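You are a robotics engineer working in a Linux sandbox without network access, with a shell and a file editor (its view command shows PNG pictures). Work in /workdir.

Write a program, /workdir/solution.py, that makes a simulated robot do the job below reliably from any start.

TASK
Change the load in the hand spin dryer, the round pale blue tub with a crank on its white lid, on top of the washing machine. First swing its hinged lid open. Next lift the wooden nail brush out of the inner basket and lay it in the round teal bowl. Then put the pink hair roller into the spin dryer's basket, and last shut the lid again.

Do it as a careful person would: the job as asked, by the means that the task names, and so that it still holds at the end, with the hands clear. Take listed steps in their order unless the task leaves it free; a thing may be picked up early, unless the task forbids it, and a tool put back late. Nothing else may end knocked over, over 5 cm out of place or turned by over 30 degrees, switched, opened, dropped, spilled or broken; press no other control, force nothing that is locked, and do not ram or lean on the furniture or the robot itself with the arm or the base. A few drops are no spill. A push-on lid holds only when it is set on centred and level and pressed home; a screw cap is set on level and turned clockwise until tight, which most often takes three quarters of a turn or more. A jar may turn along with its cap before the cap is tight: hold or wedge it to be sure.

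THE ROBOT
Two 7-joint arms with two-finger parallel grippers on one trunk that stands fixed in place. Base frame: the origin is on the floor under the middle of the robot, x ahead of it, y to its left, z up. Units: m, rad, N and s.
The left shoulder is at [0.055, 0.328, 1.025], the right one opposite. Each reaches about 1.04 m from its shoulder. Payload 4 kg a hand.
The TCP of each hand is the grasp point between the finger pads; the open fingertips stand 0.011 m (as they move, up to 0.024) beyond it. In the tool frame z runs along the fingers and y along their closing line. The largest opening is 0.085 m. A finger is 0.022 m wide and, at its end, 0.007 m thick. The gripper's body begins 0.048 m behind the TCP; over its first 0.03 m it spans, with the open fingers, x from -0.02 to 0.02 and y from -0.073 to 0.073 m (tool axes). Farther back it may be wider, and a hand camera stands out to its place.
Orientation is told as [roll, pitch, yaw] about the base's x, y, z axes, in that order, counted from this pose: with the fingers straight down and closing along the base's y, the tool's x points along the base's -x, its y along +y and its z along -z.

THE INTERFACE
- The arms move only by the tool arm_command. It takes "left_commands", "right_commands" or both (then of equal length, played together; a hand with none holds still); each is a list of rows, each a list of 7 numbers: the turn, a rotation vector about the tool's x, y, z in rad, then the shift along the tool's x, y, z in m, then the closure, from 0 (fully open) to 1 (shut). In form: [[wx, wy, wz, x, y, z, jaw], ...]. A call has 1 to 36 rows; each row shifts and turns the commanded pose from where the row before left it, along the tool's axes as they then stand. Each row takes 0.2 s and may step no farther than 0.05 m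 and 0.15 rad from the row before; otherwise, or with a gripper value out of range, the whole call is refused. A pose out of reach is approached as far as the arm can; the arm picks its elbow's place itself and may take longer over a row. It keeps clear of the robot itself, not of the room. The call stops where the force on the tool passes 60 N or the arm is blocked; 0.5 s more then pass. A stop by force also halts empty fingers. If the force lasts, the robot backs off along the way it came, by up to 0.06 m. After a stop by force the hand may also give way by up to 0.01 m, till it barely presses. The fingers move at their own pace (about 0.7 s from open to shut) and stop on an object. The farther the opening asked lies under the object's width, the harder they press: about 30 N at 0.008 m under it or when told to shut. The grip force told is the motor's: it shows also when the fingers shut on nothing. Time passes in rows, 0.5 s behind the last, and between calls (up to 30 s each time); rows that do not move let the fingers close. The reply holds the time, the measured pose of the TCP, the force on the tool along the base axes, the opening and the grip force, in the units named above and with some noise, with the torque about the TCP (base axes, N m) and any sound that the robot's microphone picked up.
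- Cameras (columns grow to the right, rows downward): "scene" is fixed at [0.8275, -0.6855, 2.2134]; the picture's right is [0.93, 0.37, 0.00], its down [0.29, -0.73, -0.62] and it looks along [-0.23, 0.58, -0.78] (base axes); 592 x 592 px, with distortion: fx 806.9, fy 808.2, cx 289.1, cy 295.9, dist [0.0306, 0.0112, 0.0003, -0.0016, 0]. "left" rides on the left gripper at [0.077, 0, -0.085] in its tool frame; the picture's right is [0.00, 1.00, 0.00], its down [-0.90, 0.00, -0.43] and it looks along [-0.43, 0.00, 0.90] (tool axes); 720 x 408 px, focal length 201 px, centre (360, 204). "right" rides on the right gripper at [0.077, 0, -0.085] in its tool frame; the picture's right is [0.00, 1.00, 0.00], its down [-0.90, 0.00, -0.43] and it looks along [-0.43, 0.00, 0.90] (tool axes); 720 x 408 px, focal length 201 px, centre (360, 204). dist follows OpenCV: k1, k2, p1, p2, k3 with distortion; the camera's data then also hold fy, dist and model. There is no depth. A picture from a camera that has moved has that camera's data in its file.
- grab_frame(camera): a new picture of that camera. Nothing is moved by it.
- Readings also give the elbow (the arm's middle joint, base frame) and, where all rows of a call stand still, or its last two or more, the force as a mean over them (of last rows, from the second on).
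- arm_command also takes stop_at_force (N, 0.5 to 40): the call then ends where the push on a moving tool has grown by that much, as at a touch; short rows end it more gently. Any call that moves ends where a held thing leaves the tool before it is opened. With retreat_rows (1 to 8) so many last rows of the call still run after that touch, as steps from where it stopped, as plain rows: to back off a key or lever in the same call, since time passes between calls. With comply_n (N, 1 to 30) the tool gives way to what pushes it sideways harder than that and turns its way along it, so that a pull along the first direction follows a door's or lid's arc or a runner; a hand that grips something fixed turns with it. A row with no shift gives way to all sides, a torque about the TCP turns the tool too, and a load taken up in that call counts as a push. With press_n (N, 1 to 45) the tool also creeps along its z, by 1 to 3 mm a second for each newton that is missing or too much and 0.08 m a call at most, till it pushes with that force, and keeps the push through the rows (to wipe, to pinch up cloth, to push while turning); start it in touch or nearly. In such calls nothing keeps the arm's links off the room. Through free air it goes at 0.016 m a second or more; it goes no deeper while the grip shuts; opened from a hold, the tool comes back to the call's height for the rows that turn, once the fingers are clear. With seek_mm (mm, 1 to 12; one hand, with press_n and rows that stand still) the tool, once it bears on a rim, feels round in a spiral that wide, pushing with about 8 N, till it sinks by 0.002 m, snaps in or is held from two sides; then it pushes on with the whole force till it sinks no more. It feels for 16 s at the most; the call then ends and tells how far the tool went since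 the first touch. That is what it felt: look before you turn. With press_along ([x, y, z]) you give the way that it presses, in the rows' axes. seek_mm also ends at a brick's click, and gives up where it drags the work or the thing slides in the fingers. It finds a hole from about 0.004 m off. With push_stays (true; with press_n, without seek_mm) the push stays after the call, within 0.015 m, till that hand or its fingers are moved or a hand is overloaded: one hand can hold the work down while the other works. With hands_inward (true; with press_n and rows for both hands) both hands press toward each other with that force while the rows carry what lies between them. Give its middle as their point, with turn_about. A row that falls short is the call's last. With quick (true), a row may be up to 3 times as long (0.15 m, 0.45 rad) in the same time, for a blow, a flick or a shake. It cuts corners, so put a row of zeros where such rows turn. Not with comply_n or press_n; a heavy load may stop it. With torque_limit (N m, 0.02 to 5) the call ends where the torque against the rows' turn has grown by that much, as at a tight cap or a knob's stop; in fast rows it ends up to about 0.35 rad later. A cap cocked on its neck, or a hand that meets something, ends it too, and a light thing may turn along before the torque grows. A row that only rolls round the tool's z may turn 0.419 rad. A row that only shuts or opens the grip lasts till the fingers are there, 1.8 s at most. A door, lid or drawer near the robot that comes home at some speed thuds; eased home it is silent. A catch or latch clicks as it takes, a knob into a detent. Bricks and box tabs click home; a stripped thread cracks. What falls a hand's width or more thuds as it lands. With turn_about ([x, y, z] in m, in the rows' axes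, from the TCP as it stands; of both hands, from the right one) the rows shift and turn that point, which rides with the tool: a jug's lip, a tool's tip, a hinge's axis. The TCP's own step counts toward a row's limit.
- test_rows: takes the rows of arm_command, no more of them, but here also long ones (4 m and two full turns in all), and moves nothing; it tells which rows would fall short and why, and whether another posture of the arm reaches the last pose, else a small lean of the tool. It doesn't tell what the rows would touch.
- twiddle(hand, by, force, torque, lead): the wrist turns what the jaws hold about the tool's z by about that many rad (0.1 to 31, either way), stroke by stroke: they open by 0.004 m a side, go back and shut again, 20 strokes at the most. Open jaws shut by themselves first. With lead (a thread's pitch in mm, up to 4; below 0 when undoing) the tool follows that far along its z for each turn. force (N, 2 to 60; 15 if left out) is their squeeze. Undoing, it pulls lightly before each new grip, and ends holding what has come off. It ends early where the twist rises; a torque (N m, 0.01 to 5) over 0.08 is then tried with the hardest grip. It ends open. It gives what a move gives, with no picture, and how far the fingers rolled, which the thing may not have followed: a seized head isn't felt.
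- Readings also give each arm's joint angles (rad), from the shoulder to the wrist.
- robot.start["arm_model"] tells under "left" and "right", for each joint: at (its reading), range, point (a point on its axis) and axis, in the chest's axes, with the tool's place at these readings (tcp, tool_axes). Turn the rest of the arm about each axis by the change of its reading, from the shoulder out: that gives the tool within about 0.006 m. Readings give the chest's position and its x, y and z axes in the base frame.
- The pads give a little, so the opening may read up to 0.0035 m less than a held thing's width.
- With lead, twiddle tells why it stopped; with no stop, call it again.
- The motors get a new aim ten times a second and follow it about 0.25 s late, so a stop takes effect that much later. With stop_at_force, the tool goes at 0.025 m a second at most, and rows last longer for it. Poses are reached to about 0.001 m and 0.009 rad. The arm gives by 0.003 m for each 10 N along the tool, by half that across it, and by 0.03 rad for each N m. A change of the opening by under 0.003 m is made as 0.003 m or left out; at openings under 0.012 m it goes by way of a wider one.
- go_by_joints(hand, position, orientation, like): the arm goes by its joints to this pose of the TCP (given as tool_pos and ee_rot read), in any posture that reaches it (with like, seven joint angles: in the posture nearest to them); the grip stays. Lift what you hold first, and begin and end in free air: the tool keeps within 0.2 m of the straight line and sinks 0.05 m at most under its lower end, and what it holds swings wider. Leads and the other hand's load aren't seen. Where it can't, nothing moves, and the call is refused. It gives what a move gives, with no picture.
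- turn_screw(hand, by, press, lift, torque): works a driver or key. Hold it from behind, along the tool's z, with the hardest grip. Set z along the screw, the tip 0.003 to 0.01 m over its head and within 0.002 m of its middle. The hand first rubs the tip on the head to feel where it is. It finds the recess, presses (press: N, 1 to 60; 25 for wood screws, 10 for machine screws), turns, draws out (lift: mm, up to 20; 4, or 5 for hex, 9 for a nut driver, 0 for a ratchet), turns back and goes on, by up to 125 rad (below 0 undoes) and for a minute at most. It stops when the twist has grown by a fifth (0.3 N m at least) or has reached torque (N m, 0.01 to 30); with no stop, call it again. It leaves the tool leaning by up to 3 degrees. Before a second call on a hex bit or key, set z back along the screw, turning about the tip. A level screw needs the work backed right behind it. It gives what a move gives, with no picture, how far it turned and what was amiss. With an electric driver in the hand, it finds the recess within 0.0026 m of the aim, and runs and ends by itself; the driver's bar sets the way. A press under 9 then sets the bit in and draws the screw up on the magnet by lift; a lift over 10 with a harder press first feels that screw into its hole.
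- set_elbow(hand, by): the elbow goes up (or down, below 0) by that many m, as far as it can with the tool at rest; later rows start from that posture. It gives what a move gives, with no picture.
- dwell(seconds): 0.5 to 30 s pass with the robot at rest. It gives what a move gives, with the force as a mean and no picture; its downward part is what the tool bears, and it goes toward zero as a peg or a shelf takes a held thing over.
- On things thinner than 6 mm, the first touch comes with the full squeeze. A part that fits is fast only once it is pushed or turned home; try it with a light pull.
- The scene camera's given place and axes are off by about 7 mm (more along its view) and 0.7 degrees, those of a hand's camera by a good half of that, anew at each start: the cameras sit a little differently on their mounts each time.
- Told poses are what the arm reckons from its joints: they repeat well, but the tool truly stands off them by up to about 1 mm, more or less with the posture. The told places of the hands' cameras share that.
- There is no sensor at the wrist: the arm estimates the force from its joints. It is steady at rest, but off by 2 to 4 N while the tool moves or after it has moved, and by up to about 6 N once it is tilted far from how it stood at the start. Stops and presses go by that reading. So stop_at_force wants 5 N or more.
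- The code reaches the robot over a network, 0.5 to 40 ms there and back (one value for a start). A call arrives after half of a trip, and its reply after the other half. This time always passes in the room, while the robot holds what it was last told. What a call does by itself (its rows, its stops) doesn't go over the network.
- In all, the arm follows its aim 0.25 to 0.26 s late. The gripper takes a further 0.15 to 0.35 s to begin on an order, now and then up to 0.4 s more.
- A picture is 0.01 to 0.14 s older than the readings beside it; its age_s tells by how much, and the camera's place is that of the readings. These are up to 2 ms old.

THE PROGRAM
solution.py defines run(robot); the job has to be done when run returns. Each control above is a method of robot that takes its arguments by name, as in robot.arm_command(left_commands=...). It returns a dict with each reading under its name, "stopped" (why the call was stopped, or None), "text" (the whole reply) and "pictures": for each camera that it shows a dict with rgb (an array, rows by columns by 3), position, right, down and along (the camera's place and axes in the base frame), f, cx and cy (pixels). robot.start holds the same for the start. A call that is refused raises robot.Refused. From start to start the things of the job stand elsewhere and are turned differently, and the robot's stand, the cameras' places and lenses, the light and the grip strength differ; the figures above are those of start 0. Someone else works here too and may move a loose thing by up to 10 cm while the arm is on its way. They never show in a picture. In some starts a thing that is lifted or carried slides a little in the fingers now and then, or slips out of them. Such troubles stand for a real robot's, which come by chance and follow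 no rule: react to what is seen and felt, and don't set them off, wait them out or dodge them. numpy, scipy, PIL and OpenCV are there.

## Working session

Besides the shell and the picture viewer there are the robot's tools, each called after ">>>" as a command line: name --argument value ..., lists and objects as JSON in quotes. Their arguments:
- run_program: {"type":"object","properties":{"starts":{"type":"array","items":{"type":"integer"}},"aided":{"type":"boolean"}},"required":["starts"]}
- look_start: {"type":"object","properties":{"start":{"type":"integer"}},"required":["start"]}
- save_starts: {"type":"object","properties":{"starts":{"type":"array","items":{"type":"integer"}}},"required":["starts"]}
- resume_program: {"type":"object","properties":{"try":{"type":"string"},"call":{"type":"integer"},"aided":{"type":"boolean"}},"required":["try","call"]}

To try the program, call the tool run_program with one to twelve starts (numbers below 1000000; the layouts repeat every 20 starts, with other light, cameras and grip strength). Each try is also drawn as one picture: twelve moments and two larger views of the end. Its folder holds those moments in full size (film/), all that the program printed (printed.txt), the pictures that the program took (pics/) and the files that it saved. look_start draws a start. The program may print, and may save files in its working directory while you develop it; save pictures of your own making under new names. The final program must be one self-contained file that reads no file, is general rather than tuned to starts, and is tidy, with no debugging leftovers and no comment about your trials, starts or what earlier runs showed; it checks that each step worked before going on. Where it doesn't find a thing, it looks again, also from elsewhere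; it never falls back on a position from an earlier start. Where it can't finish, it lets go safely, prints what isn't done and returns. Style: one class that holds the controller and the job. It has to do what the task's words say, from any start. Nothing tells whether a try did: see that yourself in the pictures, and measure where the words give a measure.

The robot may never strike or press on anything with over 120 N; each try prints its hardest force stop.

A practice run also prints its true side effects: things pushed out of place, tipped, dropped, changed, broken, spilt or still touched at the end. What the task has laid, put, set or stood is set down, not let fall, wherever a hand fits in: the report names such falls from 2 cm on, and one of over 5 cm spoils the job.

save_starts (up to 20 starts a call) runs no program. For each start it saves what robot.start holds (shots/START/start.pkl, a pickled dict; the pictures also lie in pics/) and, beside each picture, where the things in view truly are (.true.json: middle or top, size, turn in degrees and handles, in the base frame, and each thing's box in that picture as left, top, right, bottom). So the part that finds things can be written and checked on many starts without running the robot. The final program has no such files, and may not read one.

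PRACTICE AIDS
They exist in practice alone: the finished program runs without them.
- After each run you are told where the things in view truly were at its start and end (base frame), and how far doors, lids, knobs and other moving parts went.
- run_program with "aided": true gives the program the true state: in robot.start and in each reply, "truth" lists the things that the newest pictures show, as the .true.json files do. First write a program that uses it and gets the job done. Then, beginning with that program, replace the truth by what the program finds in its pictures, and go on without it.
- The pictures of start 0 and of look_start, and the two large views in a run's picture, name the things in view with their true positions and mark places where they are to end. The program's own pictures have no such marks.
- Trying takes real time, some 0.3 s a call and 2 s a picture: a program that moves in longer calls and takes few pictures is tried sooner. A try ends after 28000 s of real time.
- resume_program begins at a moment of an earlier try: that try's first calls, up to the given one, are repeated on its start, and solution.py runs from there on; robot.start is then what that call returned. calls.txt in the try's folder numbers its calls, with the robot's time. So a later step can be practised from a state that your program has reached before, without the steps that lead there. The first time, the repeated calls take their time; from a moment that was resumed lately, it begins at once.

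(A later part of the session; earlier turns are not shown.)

```bash
cd /workdir && cat dev/p_head.py dev/p_vhelp.py
```

```text
"""Change the load of the hand spin dryer: lid open, brush to the bowl, roller in, lid shut."""

import contextlib
import itertools

import cv2
import numpy as np
from scipy.optimize import least_squares
from scipy.spatial import cKDTree
from scipy.spatial.transform import Rotation

DEG = np.pi / 180
AHEAD, ACROSS, UP = np.eye(3)

# The robot (m, N).
FINGERS_DOWN = np.diag([-1.0, 1.0, -1.0])
FULL_OPENING = 0.085
HALF_FINGER = 0.011
CAMERA_AT = np.array([0.077, 0.0, -0.085])
CAMERA_SQUINT = 25.5 * DEG
UPPER_ARM, FOREARM, HAND_LENGTH = 0.421, 0.314, 0.309
WRIST_NEAR, WRIST_FAR = 0.265, 0.724
TOUCH, BUMP = 6.0, 10.0
MOVED = 0.0065
SQUEEZE = 0.013
UPWARD = 105 * DEG

# Where the search for things begins; all places and heights are then measured.
WORKTOP_HEIGHT = 0.85
SEARCH_X, SEARCH_Y = (0.42, 1.05), (-0.62, 0.62)

# The spin dryer. Heights count from the worktop. Places on the lid are given as
# (out from the hinge, along the hinge, above the hinge) with the lid shut.
FOOT_RADIUS, TUB_RADIUS, TUB_HEIGHT = 0.111, 0.119, 0.170
BASKET_RADIUS, BASKET_HEIGHT, BASKET_FLOOR = 0.102, 0.164, 0.042
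HINGE_BACK, HINGE_HEIGHT = 0.124, 0.175
LID_RADIUS, LID_TOP = 0.122, 0.008
TAB_ROOT, TAB_END, TAB_WIDTH, TAB_BOTTOM, TAB_TOP = 0.245, 0.264, 0.050, 0.002, 0.010
SHUT = 2.5 * DEG
TUB_PROFILE = np.array([(0, 0.032), (0.088, 0.032), (0.096, 0.164), (0.112, 0.165),
                        (0.113, 0.171), (0.120, 0.171), (0.121, 0)])

# The bowl and the two loads. A load's long axis is its own x.
BOWL_RADIUS, BOWL_HEIGHT, BOWL_FLOOR = 0.069, 0.060, 0.006
BOWL_PROFILE = np.array([(0, 0.006), (0.046, 0.006), (0.059, 0.020), (0.066, 0.060),
                         (0.070, 0.060), (0.071, 0)])
CLUTTER_HEIGHT = 0.05
BRUSH, ROLLER = "nail brush", "hair roller"
SIZE = {BRUSH: np.array([0.095, 0.038, 0.029]), ROLLER: np.array([0.064, 0.030, 0.030])}

# Range of hue (degrees), range of saturation and least brightness.
COLOURS = {"tub": ((145, 220), (0.055, 0.38), 0.12), "bowl": ((166, 205), (0.42, 1.0), 0.04),
           "clutter": ((100, 300), (0.30, 1.0), 0.06),
           BRUSH: ((14, 60), (0.09, 1.0), 0.10), ROLLER: ((315, 368), (0.10, 1.0), 0.13)}
# A load is cut out with each of these factors on its least saturation.
STRICTNESS = (1.0, 1.4, 2.0, 2.8)
# Where a load's colour is burnt out, it is paler and has these hues.
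BURNT_HUES = {BRUSH: (25, 66), ROLLER: (288, 355)}
# Two blurs (pixels).
FINE, COARSE = 0.8, 2.2


def turn(axis, angle):
    """Rotation matrix about an axis, or a stack of them for many angles."""
    return Rotation.from_rotvec(np.asarray(angle)[..., None] * axis).as_matrix()


def attitude(heading, lean):
    """Tool axes with the fingers leaning from straight down toward a heading, camera on top."""
    return turn(UP, heading) @ turn(ACROSS, -np.asarray(lean)) @ np.diag([1.0, -1.0, -1.0])


def length(vectors):
    return np.linalg.norm(vectors, axis=-1)


def bearing(vector):
    return np.arctan2(vector[..., 1], vector[..., 0])


def wrap(angle, period=2 * np.pi):
    return (angle + period / 2) % period - period / 2


def ring(count):
    """Level unit vectors, evenly spread."""
    return turn(UP, np.linspace(0, 2 * np.pi, count, endpoint=False)) @ AHEAD


def combinations(*values):
    """Every combination of the values, as one array for each argument."""
    return np.array(list(itertools.product(*values)), float).T


def tip_depth(opening):
    """How far the fingertips stand beyond the TCP."""
    return np.interp(opening, [0, 0.03, 0.055, 0.07, 0.085], [0.024, 0.0235, 0.0205, 0.017, 0.011])


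def hand_balls(opening):
    """The gripper, its cameras and the wrist as balls (x, y, z, radius) in the tool frame."""
    tip, half = tip_depth(opening), opening / 2
    knuckle_y = np.interp(opening, [0, 0.055, 0.085], [0.057, 0.064, 0.065])
    knuckle_z = np.interp(opening, [0, 0.055, 0.085], [-0.064, -0.081, -0.091])
    balls = [(0.078, 0, -0.099, 0.021)]
    balls += [(0.062, y, -0.148, 0.022) for y in (-0.028, 0, 0.028)]
    balls += [(0, y, -0.07, 0.021) for y in (-0.018, 0, 0.018)]
    balls += [(0.03 * x, 0.03 * y, -0.108, 0.008) for x, y, _ in ring(8)]
    balls += [(0, 0, z, 0.039) for z in np.arange(-0.125, -0.22, -0.018)]
    balls += [(0, 0, z, 0.05) for z in (-0.25, -0.28, -HAND_LENGTH)]
    balls += [(-0.052, y, z, 0.004) for y in (-0.014, 0.014) for z in (-0.086, -0.103, -0.12)]
    for x, y in itertools.product((-1, 1), repeat=2):
        balls.append((0.008 * x, (half + 0.0035) * y, tip - 0.003, 0.0035))
        balls += [(0.005 * x, (half + 0.006) * y, tip - z, 0.006) for z in (0.013, 0.024, 0.035)]
        balls += list(np.linspace((0.008 * x, (half + 0.026) * y, tip - 0.049, 0.007),
                                  (0.008 * x, knuckle_y * y, knuckle_z, 0.007), 5))
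        balls += list(np.linspace((0.013 * x, (half + 0.008) * y, tip - 0.043, 0.007),
                                  (0.013 * x, 0.013 * y, -0.08, 0.007), 4, endpoint=False))
    return np.array(balls)


def distance_to_vessel(points, foot, profile):
    """Signed distance to a round vessel given by its (radius, height) profile."""
    radius, height = length(points[..., :2] - foot[:2]), points[..., 2] - foot[2]
    nearest = np.full(radius.shape, np.inf)
    for (r0, h0), (dr, dh) in zip(profile, np.diff(profile, axis=0)):
        part = np.clip(((radius - r0) * dr + (height - h0) * dh) / (dr * dr + dh * dh), 0, 1)
        nearest = np.minimum(nearest, np.hypot(radius - r0 - part * dr, height - h0 - part * dh))
    return np.where(height < np.interp(radius, *profile.T), -nearest, nearest)


def distance_to_block(*overhangs):
    """Signed distance to a block, from how far a point lies beyond it in each direction."""
    overhangs = np.stack(overhangs, -1)
    return length(np.maximum(overhangs, 0)) + np.minimum(overhangs.max(-1), 0)


def lid_frame(dryer):
    """Hinge point and lid axes of a dryer state (x, y, worktop height, yaw, lid angle)."""
    facing = turn(UP, dryer[..., 3])
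    hinge = dryer[..., :3] + facing @ [HINGE_BACK, 0, HINGE_HEIGHT]
    return hinge, facing @ turn(ACROSS, dryer[..., 4]) @ np.diag([-1.0, -1.0, 1.0])


def lit_corners(kind, axes):
    """Points that span the well-lit part of a load, from its middle: of the brush, only the top face."""
    half = SIZE[kind] / 2
    if kind == ROLLER:
        return np.array([(end, y, z) for end in (-1, 1) for y, z, _ in ring(24)]) * half @ axes.T
    order = [0, 1, 2] if abs(axes[2, 2]) > abs(axes[2, 1]) else [0, 2, 1]
    rim = ring(16) @ turn(UP, np.pi / 16)
    face = np.sign(rim.round(6)) * (half[order] - 0.008) + 0.0065 * rim
    return (face + np.sign(axes[2, order[2]]) * half[order] * UP) @ axes.T[order]


def half_height(kind, axes):
    """How far a load that is turned so reaches below its middle."""
    along, across, up = np.moveaxis(abs(axes[..., 2, :]) * SIZE[kind] / 2, -1, 0)
    return along + (np.hypot(across, up) if kind == ROLLER else across + up)


def project(view, points):
    """Pixels at which points show; far outside the picture for those behind the camera."""
    local = (points - view["eye"]) @ view["axes"].T
    x, y = np.moveaxis(np.clip(local[..., :2] / np.maximum(local[..., 2:], 1e-4), -9, 9), -1, 0)
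    k1, k2, p1, p2, k3 = view["dist"]
    r2 = x * x + y * y
    gain = 1 + np.polyval([k3, k2, k1, 0], np.minimum(r2, 1))
    flat = np.stack([x * gain + 2 * p1 * x * y + p2 * (r2 + 2 * x * x),
                     y * gain + 2 * p2 * x * y + p1 * (r2 + 2 * y * y)], -1)
    return flat * view["lens"].diagonal()[:2] + view["lens"][:2, 2]


def on_level(view, pixel, height):
    """Where the line of sight through a pixel meets a level plane."""
    x, y = cv2.undistortPoints(np.float64([[pixel]]), view["lens"], view["dist"]).ravel()
    ray = np.array([x, y, 1]) @ view["axes"]
    return view["eye"] + ray * (height - view["eye"][2]) / min(ray[2], -1e-3)


def sample(image, pixels):
    """Values of an image at a table of pixels; zero outside."""
    return cv2.remap(np.asarray(image, np.float32), np.float32(pixels), None, cv2.INTER_LINEAR)


def colour_mask(view, name, strictness=1.0):
    (low, high), (weak, strong), dark = COLOURS[name]
    hue, saturation, value = np.moveaxis(view["hsv"], -1, 0)
    weak *= strictness
    mask = ((hue - low) % 360 < high - low) & (saturation > weak) & (saturation <= strong) & (value > dark)
    low, high = BURNT_HUES.get(name, (0, 0))
    return mask | (view["burnt"] & (low < hue) & (hue < high) & (saturation > weak / 2))


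def colour_patches(view, kind):
    """Pixels of the patches of a load's colour at each strictness, large and solid ones first."""
    patches = []
    for strictness in STRICTNESS:
        mask = cv2.morphologyEx(np.uint8(colour_mask(view, kind, strictness)), cv2.MORPH_OPEN, np.ones((3, 3)))
        labels = cv2.connectedComponents(cv2.dilate(mask, np.ones((3, 3))))[1] * mask
        for label in np.flatnonzero(np.bincount(labels.ravel())[1:] > 25) + 1:
            rows, columns = np.nonzero(labels == label)
            _, saturation, value = view["hsv"][rows, columns].T
            vivid = (saturation * value > 0.4 * np.median(saturation * value)) | view["burnt"][rows, columns]
            if np.percentile(saturation, 80) > COLOURS[kind][1][0] + 0.02:
                patches.append(np.int32(np.column_stack([columns, rows])[vivid]))

    def merit(patch):
        hull = cv2.convexHull(patch)
        return len(patch) * (len(patch) / (cv2.contourArea(hull) + cv2.arcLength(hull, True) / 2)) ** 5

    return sorted(patches, key=merit, reverse=True)


def worktop_grid(height, pitch):
    return combinations(np.arange(*SEARCH_X, pitch), np.arange(*SEARCH_Y, pitch), [height]).T


def colour_contrast(view, mask, inside, outside):
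    """For each row: how much more of the inside points than of the outside ones lie in a mask."""
    mask = cv2.GaussianBlur(np.float32(mask), (0, 0), FINE)
    inner, outer = project(view, inside), project(view, outside)
    shown = sample(view["clear"], inner) * sample(view["clear"], outer)
    return np.mean(shown * (sample(mask, inner) - sample(mask, outer)), 1)


def tub_likeness(view, feet):
    """How well a pale blue band, as wide and tall as the tub's wall, shows over each foot point."""
    angles, heights = np.linspace(-1, 1, 9), np.linspace(0.02, 0.14, 5)
    pairs = [(a, 0.115, 0.140, a, 0.090, 0.184) for a in angles]
    pairs += [(a, 0.112, 0.020, a, 0.135, 0.000) for a in angles]
    pairs += [(1.0 * side, 0.114, h, 1.45 * side, 0.135, h) for h in heights for side in (-1, 1)]
    facing = turn(UP, bearing(view["eye"] - feet)).transpose(0, 2, 1)
    inside, outside = [feet[:, None] + np.column_stack([r * np.cos(a), r * np.sin(a), h]) @ facing
                       for a, r, h in np.reshape(np.transpose(pairs), (2, 3, -1))]
    return colour_contrast(view, colour_mask(view, "tub"), inside, outside)


def bowl_likeness(view, feet, band):
    """How well teal ends at the rim of a bowl on each foot point, give or take a band."""
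    middles = feet[:, None] + BOWL_HEIGHT * UP
    return colour_contrast(view, colour_mask(view, "bowl"), middles + (BOWL_RADIUS - band) * ring(36),
                           middles + (BOWL_RADIUS + band) * ring(36))


def load_likeness(view, kind, axes, middles):
    """How well a load's colour ends at its outline, for each place of its middle."""
    corners = lit_corners(kind, axes)
    hull = corners[cv2.convexHull(np.float32(project(view, middles.mean(0) + corners)),
                                  returnPoints=False).ravel()]
    hull = np.vstack([hull, hull[:1]])
    way = np.concatenate([[0], np.cumsum(length(np.diff(hull, axis=0)))])
    outline = np.column_stack([np.interp(np.linspace(0, way[-1], 40), way, part) for part in hull.T])
    outward = np.cross(np.gradient(outline, axis=0), middles.mean(0) + outline - view["eye"])
    outward /= length(outward)[:, None]
    points = middles[:, None] + outline
    masks = [colour_mask(view, kind, strictness) for strictness in STRICTNESS]
    return np.mean([[colour_contrast(view, mask, points - band * outward, points + band * outward)
                     for mask in masks] for band in (0.002, 0.005)], 0).max(0)


def dryer_edges(states, eye):
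    """Points, directions and weights of the dryer's edges as an eye sees them, for each state."""
    on_lid = []
    for face, rim, tab in ((UP, LID_TOP, TAB_TOP), (-UP, 0, TAB_BOTTOM)):
        on_lid += [(HINGE_BACK * AHEAD + LID_RADIUS * side + rim * UP, side, face) for side in ring(48)[3:-2]]
        on_lid += [((TAB_END, y, tab), AHEAD, face) for y in np.linspace(-0.4, 0.4, 7) * TAB_WIDTH]
        on_lid += [((x, y * TAB_WIDTH / 2, tab), y * ACROSS, face) for y in (-1, 1)
                   for x in np.linspace(TAB_ROOT + 0.002, TAB_END - 0.003, 5)]
    circles = (FOOT_RADIUS, 0, -UP), (TUB_RADIUS, TUB_HEIGHT, UP), (BASKET_RADIUS, BASKET_HEIGHT, UP)
    on_tub = [(radius * side + height * UP, side, face) for radius, height, face in circles for side in ring(36)]
    hinge, lid = lid_frame(states)
    parts = []
    for edges, origin, axes in ((on_lid, hinge, lid), (on_tub, states[:, :3], turn(UP, states[:, 3]))):
        parts.append(np.array(edges).transpose(1, 0, 2)[:, None] @ axes.transpose(0, 2, 1))
        parts[-1][0] += origin[:, None]
    points, sides, faces = np.concatenate(parts, 2)
    # An edge with one face toward the eye is an outline; with both, only a faint crease.
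    in_sight = sum(np.sum((eye - points) * normals, -1) > 0 for normals in (sides, faces))
    weights = np.choose(in_sight, [0, 1, 0.25])
    weights[states[:, 4] < 25 * DEG, -2 * 36:] = 0
    return points, np.cross(sides, faces), weights


def dryer_likeness(views, states, blur):
    """Mean sharpness of the pictures across the dryer's edges, for each state."""
    total = 0
    for view in views:
        image = view["blurred"][blur]
        points, directions, weights = dryer_edges(states, view["eye"])
        pixels = project(view, points)
        along = project(view, points + 0.001 * directions) - pixels
        along *= blur / (length(along)[..., None] + 1e-9)
        across, lengthwise = [length(sample(image, pixels + step) - sample(image, pixels - step))
                              for step in (along[..., ::-1] * [1, -1], along)]
        edge = np.maximum(across - lengthwise, 0)
        edge = np.where(sample(view["clear"], pixels) > 0.99, edge / (edge + 0.06), 0.25)
        total = total + np.average(edge, 1, weights)
    return total / len(views)


def project_off_mount(view, points, errors):
    """Pixels of points for each error (shift, turn about the TCP) in how a hand camera sits."""
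    place, axes = view["tool"]
    local = ((points - place) @ axes - errors[:, None, :3]) @ turn(errors[:, 3:], 1.0)
    return project(view, place + local @ axes.T)


def pad_likeness(views, errors, blur):
    """For each mounting error: how well the dark pads of the open fingers fill their outlines."""
    half, tip = FULL_OPENING / 2, tip_depth(FULL_OPENING) - 0.0015
    corners = np.array([(HALF_FINGER, half + 0.002, -0.02), (HALF_FINGER, half + 0.002, tip),
                        (HALF_FINGER, half + 0.0005, tip), (-HALF_FINGER, half + 0.0005, tip),
                        (-HALF_FINGER, half + 0.0005, -0.02)])
    outline = np.vstack([np.linspace(a, b, int(length(a - b) / 0.002) + 3)[1:-1]
                         for a, b in zip(corners, corners[1:])])
    steps = []
    for view, side in itertools.product(views, (-1, 1)):
        place, axes = view["tool"]
        pixels = project_off_mount(view, place + outline * [1, side, 1] @ axes.T, errors)
        along = np.gradient(pixels, axis=1)
        outward = side * blur * along[..., ::-1] * [-1, 1] / length(along)[..., None]
        outer, inner = [sample(view["blurred"][blur], pixels + step).mean(-1) + 0.05
                        for step in (outward, -outward)]
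        steps.append(np.tanh(3 * np.log(outer / inner)))
    return np.mean(steps, (0, 2))


def view_agreement(views, points, errors):
    """For each mounting error: how alike the fine detail at some points is from view to view."""
    details = [sample((view["blurred"][FINE] - view["blurred"][COARSE])[..., 1],
                      project_off_mount(view, points, errors)) for view in views]
    details = np.tanh(40 * np.array(details))
    return length(np.mean(details / length(details)[..., None], 0))


def maximise(score, start, spread, rounds=10):
    """Cross-entropy search for the best-scoring state about a start; gives state and score."""
    random = np.random.default_rng(0)
    best, spread = np.array(start, float), np.array(spread, float)
    for _ in range(rounds):
        trials = np.vstack([best, best + spread * random.standard_normal((120, len(best)))])
        scores = score(trials)
        order = np.argsort(-scores)
        best, spread = trials[order[0]], 0.4 * spread + 0.6 * trials[order[:12]].std(0)
    return best, scores.max()


def drift(likeness, state, pitch):
    """The level shift of a state that a picture speaks for; zero unless it fits clearly better."""
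    steps = pitch * np.arange(-int(0.11 / pitch), int(0.11 / pitch) + 1)
    shifts = combinations(steps, steps, *[[0]] * (len(state) - 2)).T
    scores = likeness(state + shifts) - np.minimum(8 * length(shifts), 0.06)
    return shifts[np.argmax(scores)] * (scores.max() > 0.2)


def fit_dryer(views, guess):
    """State of the dryer near a guess that best fits the pictures, and how well it does."""
    def likeness(blur):
        return lambda states: dryer_likeness(views, states, blur)

    state, _ = maximise(likeness(COARSE), guess, [0.008, 0.008, 0.005, 0, 0], 5)
    for index, values in ((4, np.arange(0, 101, 1.0)), (3, np.arange(-45, 46, 1.0))) * 2:
        trials = np.tile(state, (len(values), 1))
        trials[:, index] = values * DEG
        state = trials[np.argmax(likeness(COARSE)(trials) + likeness(FINE)(trials))]
    return maximise(likeness(FINE), state, [0.002, 0.002, 0.003, 0.015, 0.015], 14)


def fit_bowl(view, guess):
    """Foot point of the bowl near a guess that best fits a picture, and how well it does."""
    return maximise(lambda feet: np.mean([bowl_likeness(view, feet, band) for band in (0.002, 0.008)], 0),
                    guess, [0.015, 0.015, 0], 7)


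def fit_load(kind, sightings, guess, floor):
    """Pose of a load whose outline matches its patch in every view, and the misfit in pixels."""
    directions = ring(16)[:, :2]
    ends = [(view, patch[np.argmax(patch @ directions.T, 0)]) for view, patch in sightings]
    seen = np.concatenate([np.sum(pixels * directions, 1) for _, pixels in ends])
    # Where a patch ends at glare, a finger or the picture's edge, the load may go on unseen.
    trust = np.concatenate([sample(view["clear"] * ~view["burnt"], [pixels + 3 * directions])[0]
                            for view, pixels in ends]).clip(0.2, 1)
    rests = [np.eye(3), turn(AHEAD if kind == BRUSH else -ACROSS, np.pi / 2)]

    def axes_of(state, rest):
        return turn(np.array([*state[4:], 0]), 1.0) @ turn(UP, state[3]) @ rest

    def misfit(state, rest):
        axes = axes_of(state, rest)
        points = state[:3] + lit_corners(kind, axes)
        beyond = np.concatenate([(project(view, points) @ directions.T).max(0) for view, _ in ends]) - seen
        beyond -= (1 - trust) * np.maximum(beyond - 1, 0)
        sunk = max(floor + half_height(kind, axes) - 0.004 - state[2], 0)
        return np.concatenate([beyond, 10 * state[4:], [3000 * sunk]])

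    fits = [(least_squares(misfit, [*guess, yaw, 0, 0], args=(rest,), loss="soft_l1", max_nfev=25,
                           x_scale=[0.01] * 3 + [0.3] * 3), rest)
            for rest in rests for yaw in np.arange(3) * np.pi / 3]
    fit, rest = min(fits, key=lambda pair: pair[0].cost)
    return (fit.x[:3], axes_of(fit.x, rest)), np.mean(abs(fit.fun))
```

```bash
cd /workdir && cat dev/p_motion.py
```

```text
class SpinDryerJob:
    """Controller and job. A pose is (position, axes); a step that fails raises RuntimeError."""

    def __init__(self, robot):
        self.robot = robot
        self.reading = robot.start
        self.shoulders = {hand: np.add(robot.start["chest position"], model["point"][1])
                          for hand, model in robot.start["arm_model"].items()}
        self.hand = "left"
        self.opening = FULL_OPENING
        self.mount_error = np.zeros(6)
        self.scene_error = np.zeros(3)
        self.dryer = None
        self.bowl = None
        self.clutter = None
        self.loads = {}
        self.held = None
        self.picked_at = None
        self.last_aim = None

    # ---------------------------------------------------------------- the arm

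    def pose_of(self, hand):
        axes = Rotation.from_euler("xyz", self.reading[hand + "_ee_rot"]).as_matrix()
        return np.array(self.reading[hand + "_tool_pos"]), axes @ FINGERS_DOWN

    @property
    def pose(self):
        return self.pose_of(self.hand)

    @property
    def width(self):
        return self.reading[self.hand + "_grip_width"]

    @property
    def shoulder(self):
        return self.shoulders[self.hand]

    @property
    def worktop(self):
        return WORKTOP_HEIGHT if self.dryer is None else self.dryer[2]

    def play(self, steps, **options):
        """Send rows at the present opening; tells whether they ran to their end."""
        closure = float(np.clip(1 - self.opening / FULL_OPENING, 0, 1))
        rows = [[*map(float, step), closure] for step in steps]
        for first in range(0, len(rows), 36):
            command = {self.hand + "_commands": rows[first:first + 36]}
            self.reading = self.robot.arm_command(**command, **options)
            if self.held is not None and not self.holds():
                raise RuntimeError(f"the {self.held[0]} slipped out of the fingers")
            if self.reading["stopped"]:
                return False
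        return True

    def holds(self):
        return self.width > 0.015 and self.reading[self.hand + "_gripper_force"] > 4

    def set_jaws(self, opening):
        self.opening = min(opening, FULL_OPENING)
        self.play(np.zeros((1, 6)))

    def path(self, waypoints, step):
        """Close-set poses from the present one through the waypoints, all within reach."""
        places, axes = [[part] for part in self.pose]
        for place, aim in waypoints:
            swing = Rotation.from_matrix(aim @ axes[-1].T).as_rotvec()
            count = int(max(length(place - places[-1]) / step, length(swing) / 0.1)) + 1
            parts = np.arange(1, count + 1) / count
            places += list(places[-1] + parts[:, None] * (place - places[-1]))
            axes += list(turn(swing, parts) @ axes[-1])
        places = np.array(places[1:])
        return places, self.leaned_into_reach(places, np.array(axes[1:]))

    def move(self, waypoints, step=0.025, **options):
        """Go straight through the waypoints; tells whether nothing stopped the hand."""
        place, axes = self.pose
        steps = []
        for next_place, next_axes in zip(*self.path(waypoints, step)):
            swing = Rotation.from_matrix(axes.T @ next_axes).as_rotvec()
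            swing *= 0.145 / max(length(swing), 0.145)
            steps.append([*swing, *(next_place - place) @ axes])
            place, axes = next_place, axes @ turn(swing, 1.0)
        return self.play(steps, **options)

    def shift(self, by, **options):
        place, axes = self.pose
        return self.move([(place + by, axes)], **options)

    def travel(self, place, axes, within=0.01):
        """Go to a pose through free air, by the lowest way that keeps clear of everything."""
        self.mind_posture(place, axes)
        here, now = self.pose
        ways = [[(place, axes)]]
        for back, height in itertools.product((0, 0.1, 0.2), (0, 0.14, 0.19, 0.23, 0.27, 0.32)):
            level = max(self.worktop + height, min(here[2], place[2]))
            over = [np.array([*p[:2], max(p[2], level)]) for p in (here, place)]
            middle = (over[0] + over[1]) / 2 - back * AHEAD
            half_turned = Rotation.from_matrix([now, axes]).mean().as_matrix()
            ways.append([(over[0], now), (middle, half_turned), (over[1], axes), (place, axes)])
        ends = np.array([here, place])
        at_ends = self.clearance(ends, self.leaned_into_reach(ends, np.array([now, axes])))

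        def shortfall(way):
            places, turned = self.path(way, 0.012)
            wanted = np.min(at_ends - 0.004 + 0.3 * length((places[:, None] - ends)[..., :2]), 1)
            tight = np.minimum(wanted, 0.03) - self.clearance(places, turned)
            return max(0, tight.max(), WRIST_NEAR - self.wrist_distance(places, turned).min())

        way = min(ways, key=shortfall)
        if shortfall(way) > 0.02:
            raise RuntimeError("there is no clear way for the hand")
        if not self.move(way) or length(self.pose[0] - place) > within:
            raise RuntimeError("the hand did not get where it was sent")

    def mind_posture(self, place, axes):
        """Get the arm into a posture that suits a pose about to be taken.

        Rows that lead past a straight wrist wind its joints up to their stops, so the wrist is
        bent over to the other side by the joints, high up in free air.
        """
        joints, bend = np.array(self.reading[self.hand + "_joint angles"]), self.wrist_bend(place, axes)
        if abs(bend) > 20 * DEG and (joints[5] * bend < 0 or abs(joints[:5:2]).max() > 110 * DEG):
            self.travel(*self.raised_pose(0), within=0.15)
            self.take_posture(0.9 if bend > 0 else -0.5)
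        sideways = np.cross(UP, self.arm_to_wrist(*self.pose))
        if abs((self.reading[self.hand + "_elbow"] - self.shoulder) @ sideways) > 0.12 * length(sideways):
            with contextlib.suppress(self.robot.Refused):
                self.reading = self.robot.set_elbow(hand=self.hand, by=0.3)

    def raised_pose(self, bend):
        """The pose with the upper arm nearly upright, the forearm level and the wrist bent."""
        heading = -35 * DEG * np.sign(self.shoulder[1])
        wrist = self.shoulder + turn(UP, heading) @ (UPPER_ARM * turn(ACROSS, 0.2) @ UP + FOREARM * AHEAD)
        axes = attitude(heading, np.pi / 2 - bend)
        return wrist + HAND_LENGTH * axes[:, 2], axes

    def resting_pose(self):
        side = np.sign(self.shoulder[1])
        return self.shoulder + [0.42, -0.1 * side, 0.2], attitude(-10 * DEG * side, 35 * DEG)

    def take_posture(self, bend):
        """Go by the joints to a raised pose, with none of them wound up."""
        place, axes = self.raised_pose(bend)
        orientation = Rotation.from_matrix(axes @ FINGERS_DOWN).as_euler("xyz")
        plain = [35 * DEG * float(np.sign(self.shoulder[1])), 0.2, 0, np.pi / 2 - 0.2, 0, bend, 0]
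        for posture in ({"like": plain}, {}):
            with contextlib.suppress(self.robot.Refused):
                self.reading = self.robot.go_by_joints(hand=self.hand, position=place.tolist(),
                                                       orientation=orientation.tolist(), **posture)
                return
        self.move([(place, axes)])

    # ------------------------------------------------------ reach and clearance

    def arm_to_wrist(self, places, axes):
        return places - HAND_LENGTH * axes[..., 2] - self.shoulder

    def wrist_distance(self, places, axes):
        return length(self.arm_to_wrist(places, axes))

    def wrist_bend(self, places, axes):
        """How far the hand hangs below the line of the forearm, with the elbow up."""
        arm = self.arm_to_wrist(places, axes)
        span, level = length(arm), length(arm[..., :2])
        fold = np.arccos(np.clip((span ** 2 + FOREARM ** 2 - UPPER_ARM ** 2) / (2 * span * FOREARM), -1, 1))
        outward = np.sum(arm[..., :2] * axes[..., :2, 2], -1) / level
        return np.arctan2(arm[..., 2], level) - fold - np.arctan2(axes[..., 2, 2], outward)

    def strain(self, places, axes):
        """Cost of working downward with a nearly straight wrist."""
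        return 3 * np.maximum(40 * DEG - self.wrist_bend(places, axes), 0)

    def leaned_into_reach(self, places, axes):
        """The axes, tipped toward the shoulder as little as the arm's length demands."""
        span = length(places - self.shoulder)
        outward = (places - self.shoulder) / span[..., None]
        allowed = (span ** 2 + HAND_LENGTH ** 2 - WRIST_FAR ** 2) / (2 * span * HAND_LENGTH)
        actual = np.sum(outward * axes[..., 2], -1)
        excess = np.arccos(np.clip(actual, -1, 1)) - np.arccos(np.clip(allowed, -1, 1))
        about = np.cross(axes[..., 2], outward)
        return turn(about, np.maximum(excess, 0) / (length(about) + 1e-9)) @ axes

    def reachable(self, places, axes):
        distance = self.wrist_distance(places, axes)
        return (distance > WRIST_NEAR + 0.02) & (distance < WRIST_FAR + 1e-6)

    def free_space(self, points, without=None):
        """Distance of points from everything known to stand about, but for one load.

        Floors count as a little lower than they are, since the fingertips have to go close to them.
        """
        gaps = [points[..., 2] - self.worktop + 0.01]
        if self.dryer is not None:
            gaps.append(distance_to_vessel(points, self.dryer[:3], TUB_PROFILE))
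            hinge, axes = lid_frame(self.dryer)
            out, along, above = np.moveaxis((points - hinge) @ axes, -1, 0)
            radius = np.hypot(out - HINGE_BACK, along)
            thick = np.maximum(-above, above - TAB_TOP)
            gaps.append(distance_to_block(radius - LID_RADIUS, thick))
            gaps.append(distance_to_block(np.maximum(TAB_ROOT - out, out - TAB_END),
                                          abs(along) - TAB_WIDTH / 2, thick))
            gaps.append(distance_to_block(radius - 0.075, abs(above - 0.035) - 0.03))
            # Behind the dryer's middle only the room that the lid sweeps counts as free.
            swept = np.minimum(hinge[2] + TAB_END - points[..., 2], LID_RADIUS + 0.03 - abs(along))
            gaps.append(distance_to_block(self.dryer[0] + 0.02 - points[..., 0], swept))
        if self.bowl is not None:
            gaps.append(distance_to_vessel(points, self.bowl, BOWL_PROFILE))
        if self.clutter is not None:
            above = points[..., 2] - self.worktop - CLUTTER_HEIGHT
            beside = np.zeros(above.shape)
            beside[above < 0.05] = self.clutter.query(points[above < 0.05][:, :2])[0] - 0.004
            gaps.append(distance_to_block(beside, above))
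        for kind, (place, axes) in self.loads.items():
            if kind != without:
                beyond = abs((points - place) @ axes) - SIZE[kind] / 2
                gaps.append(distance_to_block(*np.moveaxis(beyond, -1, 0)))
        return np.min(gaps, 0)

    def held_balls(self):
        """The load in the hand as balls in the tool frame."""
        if self.held is None:
            return np.zeros((0, 4))
        kind, place, axes = self.held
        reach, radius = SIZE[kind][0] / 2 - 0.008, SIZE[kind][1] / 2 + 0.005
        return np.array([(*place + t * axes[:, 0], radius) for t in np.linspace(-reach, reach, 7)])

    def clearance(self, places, axes, opening=None, without=None):
        """Least gap of the hand at each pose; with an opening given, of the bare hand."""
        if opening is None:
            balls = np.vstack([hand_balls(self.width), self.held_balls()])
        else:
            balls = hand_balls(opening)
        points = places[:, None] + balls[:, :3] @ axes.transpose(0, 2, 1)
        return (self.free_space(points, without) - balls[:, 3]).min(1)

    def descent_clearance(self, places, axes, opening, kind):
        """Least gap on the way straight down to each pose, or -1 where it is out of reach."""
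        gaps = np.where(self.reachable(places, axes), 1.0, -1.0)
        for height in (0, 0.015, 0.04, 0.08, 0.13):
            live = gaps > -SQUEEZE
            if live.any():
                raised = places[live] + height * UP
                leaned = self.leaned_into_reach(raised, axes[live])
                gaps[live] = np.minimum(gaps[live], self.clearance(raised, leaned, opening, kind))
        return gaps

    def floor_under(self, place):
        if length(place[:2] - self.dryer[:2]) < BASKET_RADIUS:
            return self.worktop + BASKET_FLOOR
        if self.bowl is not None and length(place[:2] - self.bowl[:2]) < BOWL_RADIUS - 0.01:
            return self.worktop + BOWL_FLOOR
        return self.worktop

    def look_at(self, target, distance, tilt, heading):
        """Picture of a point from the free pose nearest to the wished one; no tilt is straight down."""
        farther, steeper, aside = combinations(np.arange(0, 0.17, 0.04), np.arange(-40, 41, 8) * DEG,
                                               np.arange(-60, 61, 15) * DEG)
        sight = attitude(heading + aside, tilt + steeper)[..., 2]
        axes = attitude(heading + aside, tilt + steeper + CAMERA_SQUINT)
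        places = target - (distance + farther)[:, None] * sight - axes @ CAMERA_AT
        return self.snap_from_best(places, axes, 4 * farther + abs(steeper) + 0.5 * abs(aside))

    def look_down_on(self, target, height, earlier=()):
        """Picture of the patch about a point, unhidden and from another side than the earlier views."""
        steps = np.arange(-0.2, 0.21, 0.04)
        x, y, higher, lean, aside = combinations(steps, steps, (0, 0.08), np.arange(5, 66, 10) * DEG,
                                                 np.arange(-60, 61, 30) * DEG)
        eyes, heading = target + np.column_stack([x, y, height + higher]), bearing(target - self.shoulder)
        axes = attitude(heading + aside, lean)
        places = eyes - axes @ CAMERA_AT
        best_sight = attitude(heading + aside, lean - CAMERA_SQUINT + 10 * DEG)[..., 2]
        cost = 4 * length((target - eyes) / length(target - eyes)[:, None] - best_sight) ** 2
        cost += 2 * np.hypot(x, y) + 4 * higher + 0.3 * abs(aside)
        cost += self.strain(places, axes) + 20 * ~self.reachable(places, axes)
        cost += sum(40 * np.maximum(0.11 - length((eyes - view["eye"])[:, :2]), 0) for view in earlier)
        few, patch = np.argsort(cost)[:900], target + 0.03 * ring(6)
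        lines = patch + np.linspace(0.05, 0.9, 30)[:, None, None, None] * (eyes[few, None] - patch)
        hidden = (self.free_space(lines).min(0) < 0.002).mean(1)
        return self.snap_from_best(places[few], axes[few], cost[few] + 4 * hidden)

    def snap_from_best(self, places, axes, cost):
        if self.held is None and self.opening < FULL_OPENING:
            self.set_jaws(FULL_OPENING)
        cramped = 200 * np.maximum(0.035 - self.clearance(places, axes), 0)
        best = np.argmin(cost + cramped + 20 * ~self.reachable(places, axes))
        self.travel(places[best], axes[best], within=0.1)
        return self.snap()
```

```bash
cd /workdir && cat dev/p_vision.py
```

```text
    # ----------------------------------------------------------------- seeing

    def develop(self, picture, camera):
        """A picture with its colour cast taken out and the hand's own parts marked as not clear."""
        image = np.float32(picture["rgb"]) / 255
        greys = cv2.blur(image, (3, 3))[::3, ::3].reshape(-1, 3)
        greys = greys[(greys.max(1) < 0.97) & (greys.min(1) > 0.6 * greys.max(1))]
        greys = greys[greys.sum(1) >= np.percentile(greys.sum(1), 60)]
        white = np.median(greys / greys.mean(1, keepdims=True), 0)
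        image = np.minimum(image / white, 1 / white.max())
        view = {
            "eye": np.array(picture["position"]),
            "axes": np.array([picture["right"], picture["down"], picture["along"]]),
            "lens": np.array([[picture["f"], 0, picture["cx"] - 0.5],
                              [0, picture.get("fy", picture["f"]), picture["cy"] - 0.5], [0, 0, 1]]),
            "dist": np.array(picture.get("dist", np.zeros(5)), float),
            "blurred": {blur: cv2.GaussianBlur(image, (0, 0), blur) for blur in (FINE, COARSE)},
            "clear": np.ones(image.shape[:2], np.float32),
        }
        view["hsv"] = cv2.cvtColor(view["blurred"][FINE], cv2.COLOR_RGB2HSV)
        view["burnt"] = view["hsv"][..., 2] > 0.96 / white.max()
        if camera == "scene":
            view["eye"] += self.scene_error
        else:
            place, axes = view["tool"] = self.pose_of(camera)
            swing = turn(axes @ self.mount_error[3:], 1.0)
            view["eye"] = place + swing @ (view["eye"] - place) + axes @ self.mount_error[:3]
            view["axes"] = view["axes"] @ swing.T
            balls = np.vstack([hand_balls(self.reading[camera + "_grip_width"]), self.held_balls()])
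            for ball in balls[(balls[:, 2] > -0.095) & (balls[:, 0] < 0.06)]:
                rim = place + axes @ ball[:3] + (ball[3] + 0.005) * ring(12) @ view["axes"]
                cv2.fillConvexPoly(view["clear"], np.int32(project(view, rim)), 0)
        return view

    def snap(self, camera=None):
        camera = camera or self.hand
        reply = self.robot.grab_frame(camera=camera)
        self.reading = {**self.reading, **reply}
        return self.develop(reply["pictures"][camera], camera)

    def calibrate_camera(self):
        """Measure how the hand camera sits: its place by the pads, its turn by swinging about it."""
        def by_pads(error):
            for blur, spread in ((COARSE, 0.004), (FINE, 0.001)):
                error, score = maximise(lambda errors: pad_likeness(views, errors, blur),
                                        error, [spread] * 3 + [0] * 3, 8)
            return error, score

        place, axes = self.resting_pose()
        self.travel(place + 0.16 * AHEAD, axes)
        views = [self.snap()]
        error, _ = by_pads(np.zeros(6))
        place, axes = self.pose
        lens = CAMERA_AT + error[:3]
        for swing in ([0, -0.2, 0.45], [0, -0.2, -0.45]):
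            turned = turn(np.array(swing), 1.0) @ axes
            self.move([(place + (axes - turned) @ lens, turned)])
            views.append(self.snap())
        points = worktop_grid(self.worktop, 0.014)
        points = points[np.all([sample(view["clear"], project(view, points[None]))[0] for view in views], 0)]
        error, _ = maximise(lambda errors: view_agreement(views, points, errors),
                            by_pads(error)[0], [0] * 3 + [0.5 * DEG] * 3, 7)
        error, score = by_pads(error)
        if score > 0.4:
            self.mount_error = error

    def search(self, name, hint, spot, measure):
        """Measure a thing near a hint, or else wherever it is spotted from ever new places."""
        def guesses():
            if hint is not None:
                yield hint
            yield from spot(self.snap("scene"))
            self.travel(*self.resting_pose())
            for camera in (self.hand, "scene"):
                yield from spot(self.snap(camera))
            for x, y in itertools.product((0.58, 0.72), (0.35, 0.1, -0.15)):
                target = np.array([x, y * np.sign(self.shoulder[1]), self.worktop])
                yield from spot(self.look_down_on(target, 0.38))

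        if not any(map(measure, itertools.chain(guesses(), guesses()))):
            raise LookupError(f"the {name} is nowhere to be seen")

    def spot_dryer(self, *views):
        """Rough states at which the dryer shows: one or none."""
        feet = worktop_grid(self.worktop, 0.012)
        scores = sum(tub_likeness(view, feet) for view in views)
        turned = (0, 0) if self.dryer is None else self.dryer[3:]
        return [np.array([*feet[np.argmax(scores)], *turned])] if scores.max() > 0.25 else []

    def measure_dryer(self, guess):
        """Fit the dryer to two close pictures, and to new ones if those were badly aimed."""
        self.dryer = guess
        for _ in range(3):
            hinge, lid = lid_frame(self.dryer)
            mouth = self.dryer[:3] + TUB_HEIGHT * UP
            if self.dryer[4] < 20 * DEG:
                aims = (mouth, 0.27, 15 * DEG), (hinge + TAB_ROOT * lid[:, 0], 0.2, 50 * DEG)
            else:
                aims = (hinge + 0.15 * lid[:, 0], 0.3, 70 * DEG), (mouth, 0.25, 35 * DEG)
            views = [self.look_at(*aim, self.dryer[3]) for aim in aims]
            state, score = max((fit_dryer(views, start) for start in [self.dryer, *self.spot_dryer(*views)]),
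                               key=lambda fit: fit[1])
            if score < 0.36:
                return False
            change, self.dryer = state - self.dryer, state
            if length(change[:3]) < 0.04 and length(change[3:]) < 20 * DEG:
                break
        return True

    def find_dryer(self):
        self.search("spin dryer", self.dryer, self.spot_dryer, self.measure_dryer)

    def dryer_moved(self):
        view = self.snap()
        shift = drift(lambda states: dryer_likeness([view], states, COARSE), self.dryer, 0.004)
        self.dryer = self.dryer + shift
        return length(shift) > MOVED

    def spot_bowl(self, *views):
        """Rough foot points at which the bowl shows: one or none."""
        feet = worktop_grid(self.worktop, 0.01)
        scores = sum(bowl_likeness(view, feet, 0.012) for view in views)
        return [feet[np.argmax(scores)]] if scores.max() > 0.45 else []

    def measure_bowl(self, guess):
        """Fit the bowl's rim from above, and line the scene camera up on it."""
        self.bowl = guess
        view = self.look_down_on(guess + BOWL_HEIGHT * UP, 0.24)
        for rough in self.spot_bowl(view):
            self.bowl, _ = fit_bowl(view, rough)
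            in_scene, score = fit_bowl(self.snap("scene"), self.bowl)
            if score > 0.3:
                self.scene_error += self.bowl - in_scene
            return True
        return False

    def find_bowl(self):
        self.search("bowl", self.bowl, self.spot_bowl, self.measure_bowl)

    def bowl_moved(self):
        views = self.snap(), self.snap("scene")
        shift = drift(lambda feet: sum(bowl_likeness(view, feet, 0.004) for view in views), self.bowl, 0.003)
        self.bowl = self.bowl + shift
        return length(shift) > MOVED

    def load_patches(self, view, kind, near):
        """Patches of a load's colour and size about the dryer, as (place, pixels), nearest first."""
        found = []
        for patch in colour_patches(view, kind):
            place = on_level(view, patch.mean(0), self.worktop + BASKET_FLOOR + 0.025)
            if length(place[:2] - self.dryer[:2]) > BASKET_RADIUS:
                place = on_level(view, patch.mean(0), self.worktop + 0.025)
            ray, (ahead, aside) = place - view["eye"], place[:2] - self.dryer[:2]
            area = len(patch) * (ray @ view["axes"][2]) ** 3 / length(ray) / view["lens"][0, 0] ** 2
            if (0.15 < area / np.prod(SIZE[kind][:2]) < 1.8 and -0.4 < ahead < 0.11 and abs(aside) < 0.65
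                    and all(length(place - other) > 0.08 for other, _ in found)):
                found.append((place, patch))
        return sorted(found, key=lambda pair: length(pair[0] - near))

    def measure_load(self, kind, guess):
        """Fit a load to pictures from two sides; tells whether one lies near the guess."""
        views, sightings = [], []
        while len(views) < (4 if sightings else 2):
            views.append(self.look_down_on(guess, 0.21, views))
            seen = self.load_patches(views[-1], kind, guess)
            if not seen or length(seen[0][0] - guess) > 0.15:
                continue
            guess, patch = seen[0]
            for other in sightings:
                pair = other, (views[-1], patch)
                (middle, axes), misfit = fit_load(kind, pair, guess, self.floor_under(guess))
                if misfit < 0.8 * len(views) and middle[2] < self.floor_under(middle) + 0.09:
                    self.loads[kind] = self.at_rest(kind, middle, axes)
                    self.note_clutter([view for view, _ in pair])
                    return True
            sightings.append((views[-1], patch))
        return False

    def at_rest(self, kind, middle, axes):
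        """A fitted pose, set level on the floor under it where it nearly is so."""
        upward = axes[:, np.argmax(abs(axes[2]))]
        about = np.cross(upward * np.sign(upward[2]), UP)
        level = turn(about, 1.0) @ axes
        height = self.floor_under(middle) + half_height(kind, level)
        if length(about) < 0.35 and abs(middle[2] - height) < (0.01 if kind == BRUSH else 0.016):
            return np.array([*middle[:2], height]), level
        return middle, axes

    def note_clutter(self, views):
        """Mark where other coloured things stand on the worktop, by all the views."""
        points = worktop_grid(self.worktop + CLUTTER_HEIGHT - 0.005, 0.005)
        points = points[(length((points - self.dryer[:3])[:, :2]) > TUB_RADIUS + 0.02)
                        & (length((points - self.bowl)[:, :2]) > BOWL_RADIUS + 0.012)]
        for view in views:
            mask = cv2.morphologyEx(np.uint8(colour_mask(view, "clutter")), cv2.MORPH_OPEN, np.ones((7, 7)))
            if len(points):
                points = points[sample(mask, project(view, points[None]))[0] > 0.5]
        self.clutter = cKDTree(points[:, :2]) if len(points) else None

    def find_load(self, kind):
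        hint = self.loads.pop(kind, [None])[0]
        near = self.dryer[:3] if hint is None else hint
        self.search(kind, hint, lambda view: [place for place, _ in self.load_patches(view, kind, near)[:2]],
                    lambda guess: self.measure_load(kind, guess))

    def load_moved(self, kind):
        view, (middle, axes) = self.snap(), self.loads[kind]
        shift = drift(lambda middles: load_likeness(view, kind, axes, middles), middle, 0.0025)
        self.loads[kind] = middle + shift, axes
        return length(shift) > MOVED or load_likeness(view, kind, axes, (middle + shift)[None])[0] < 0.1
```

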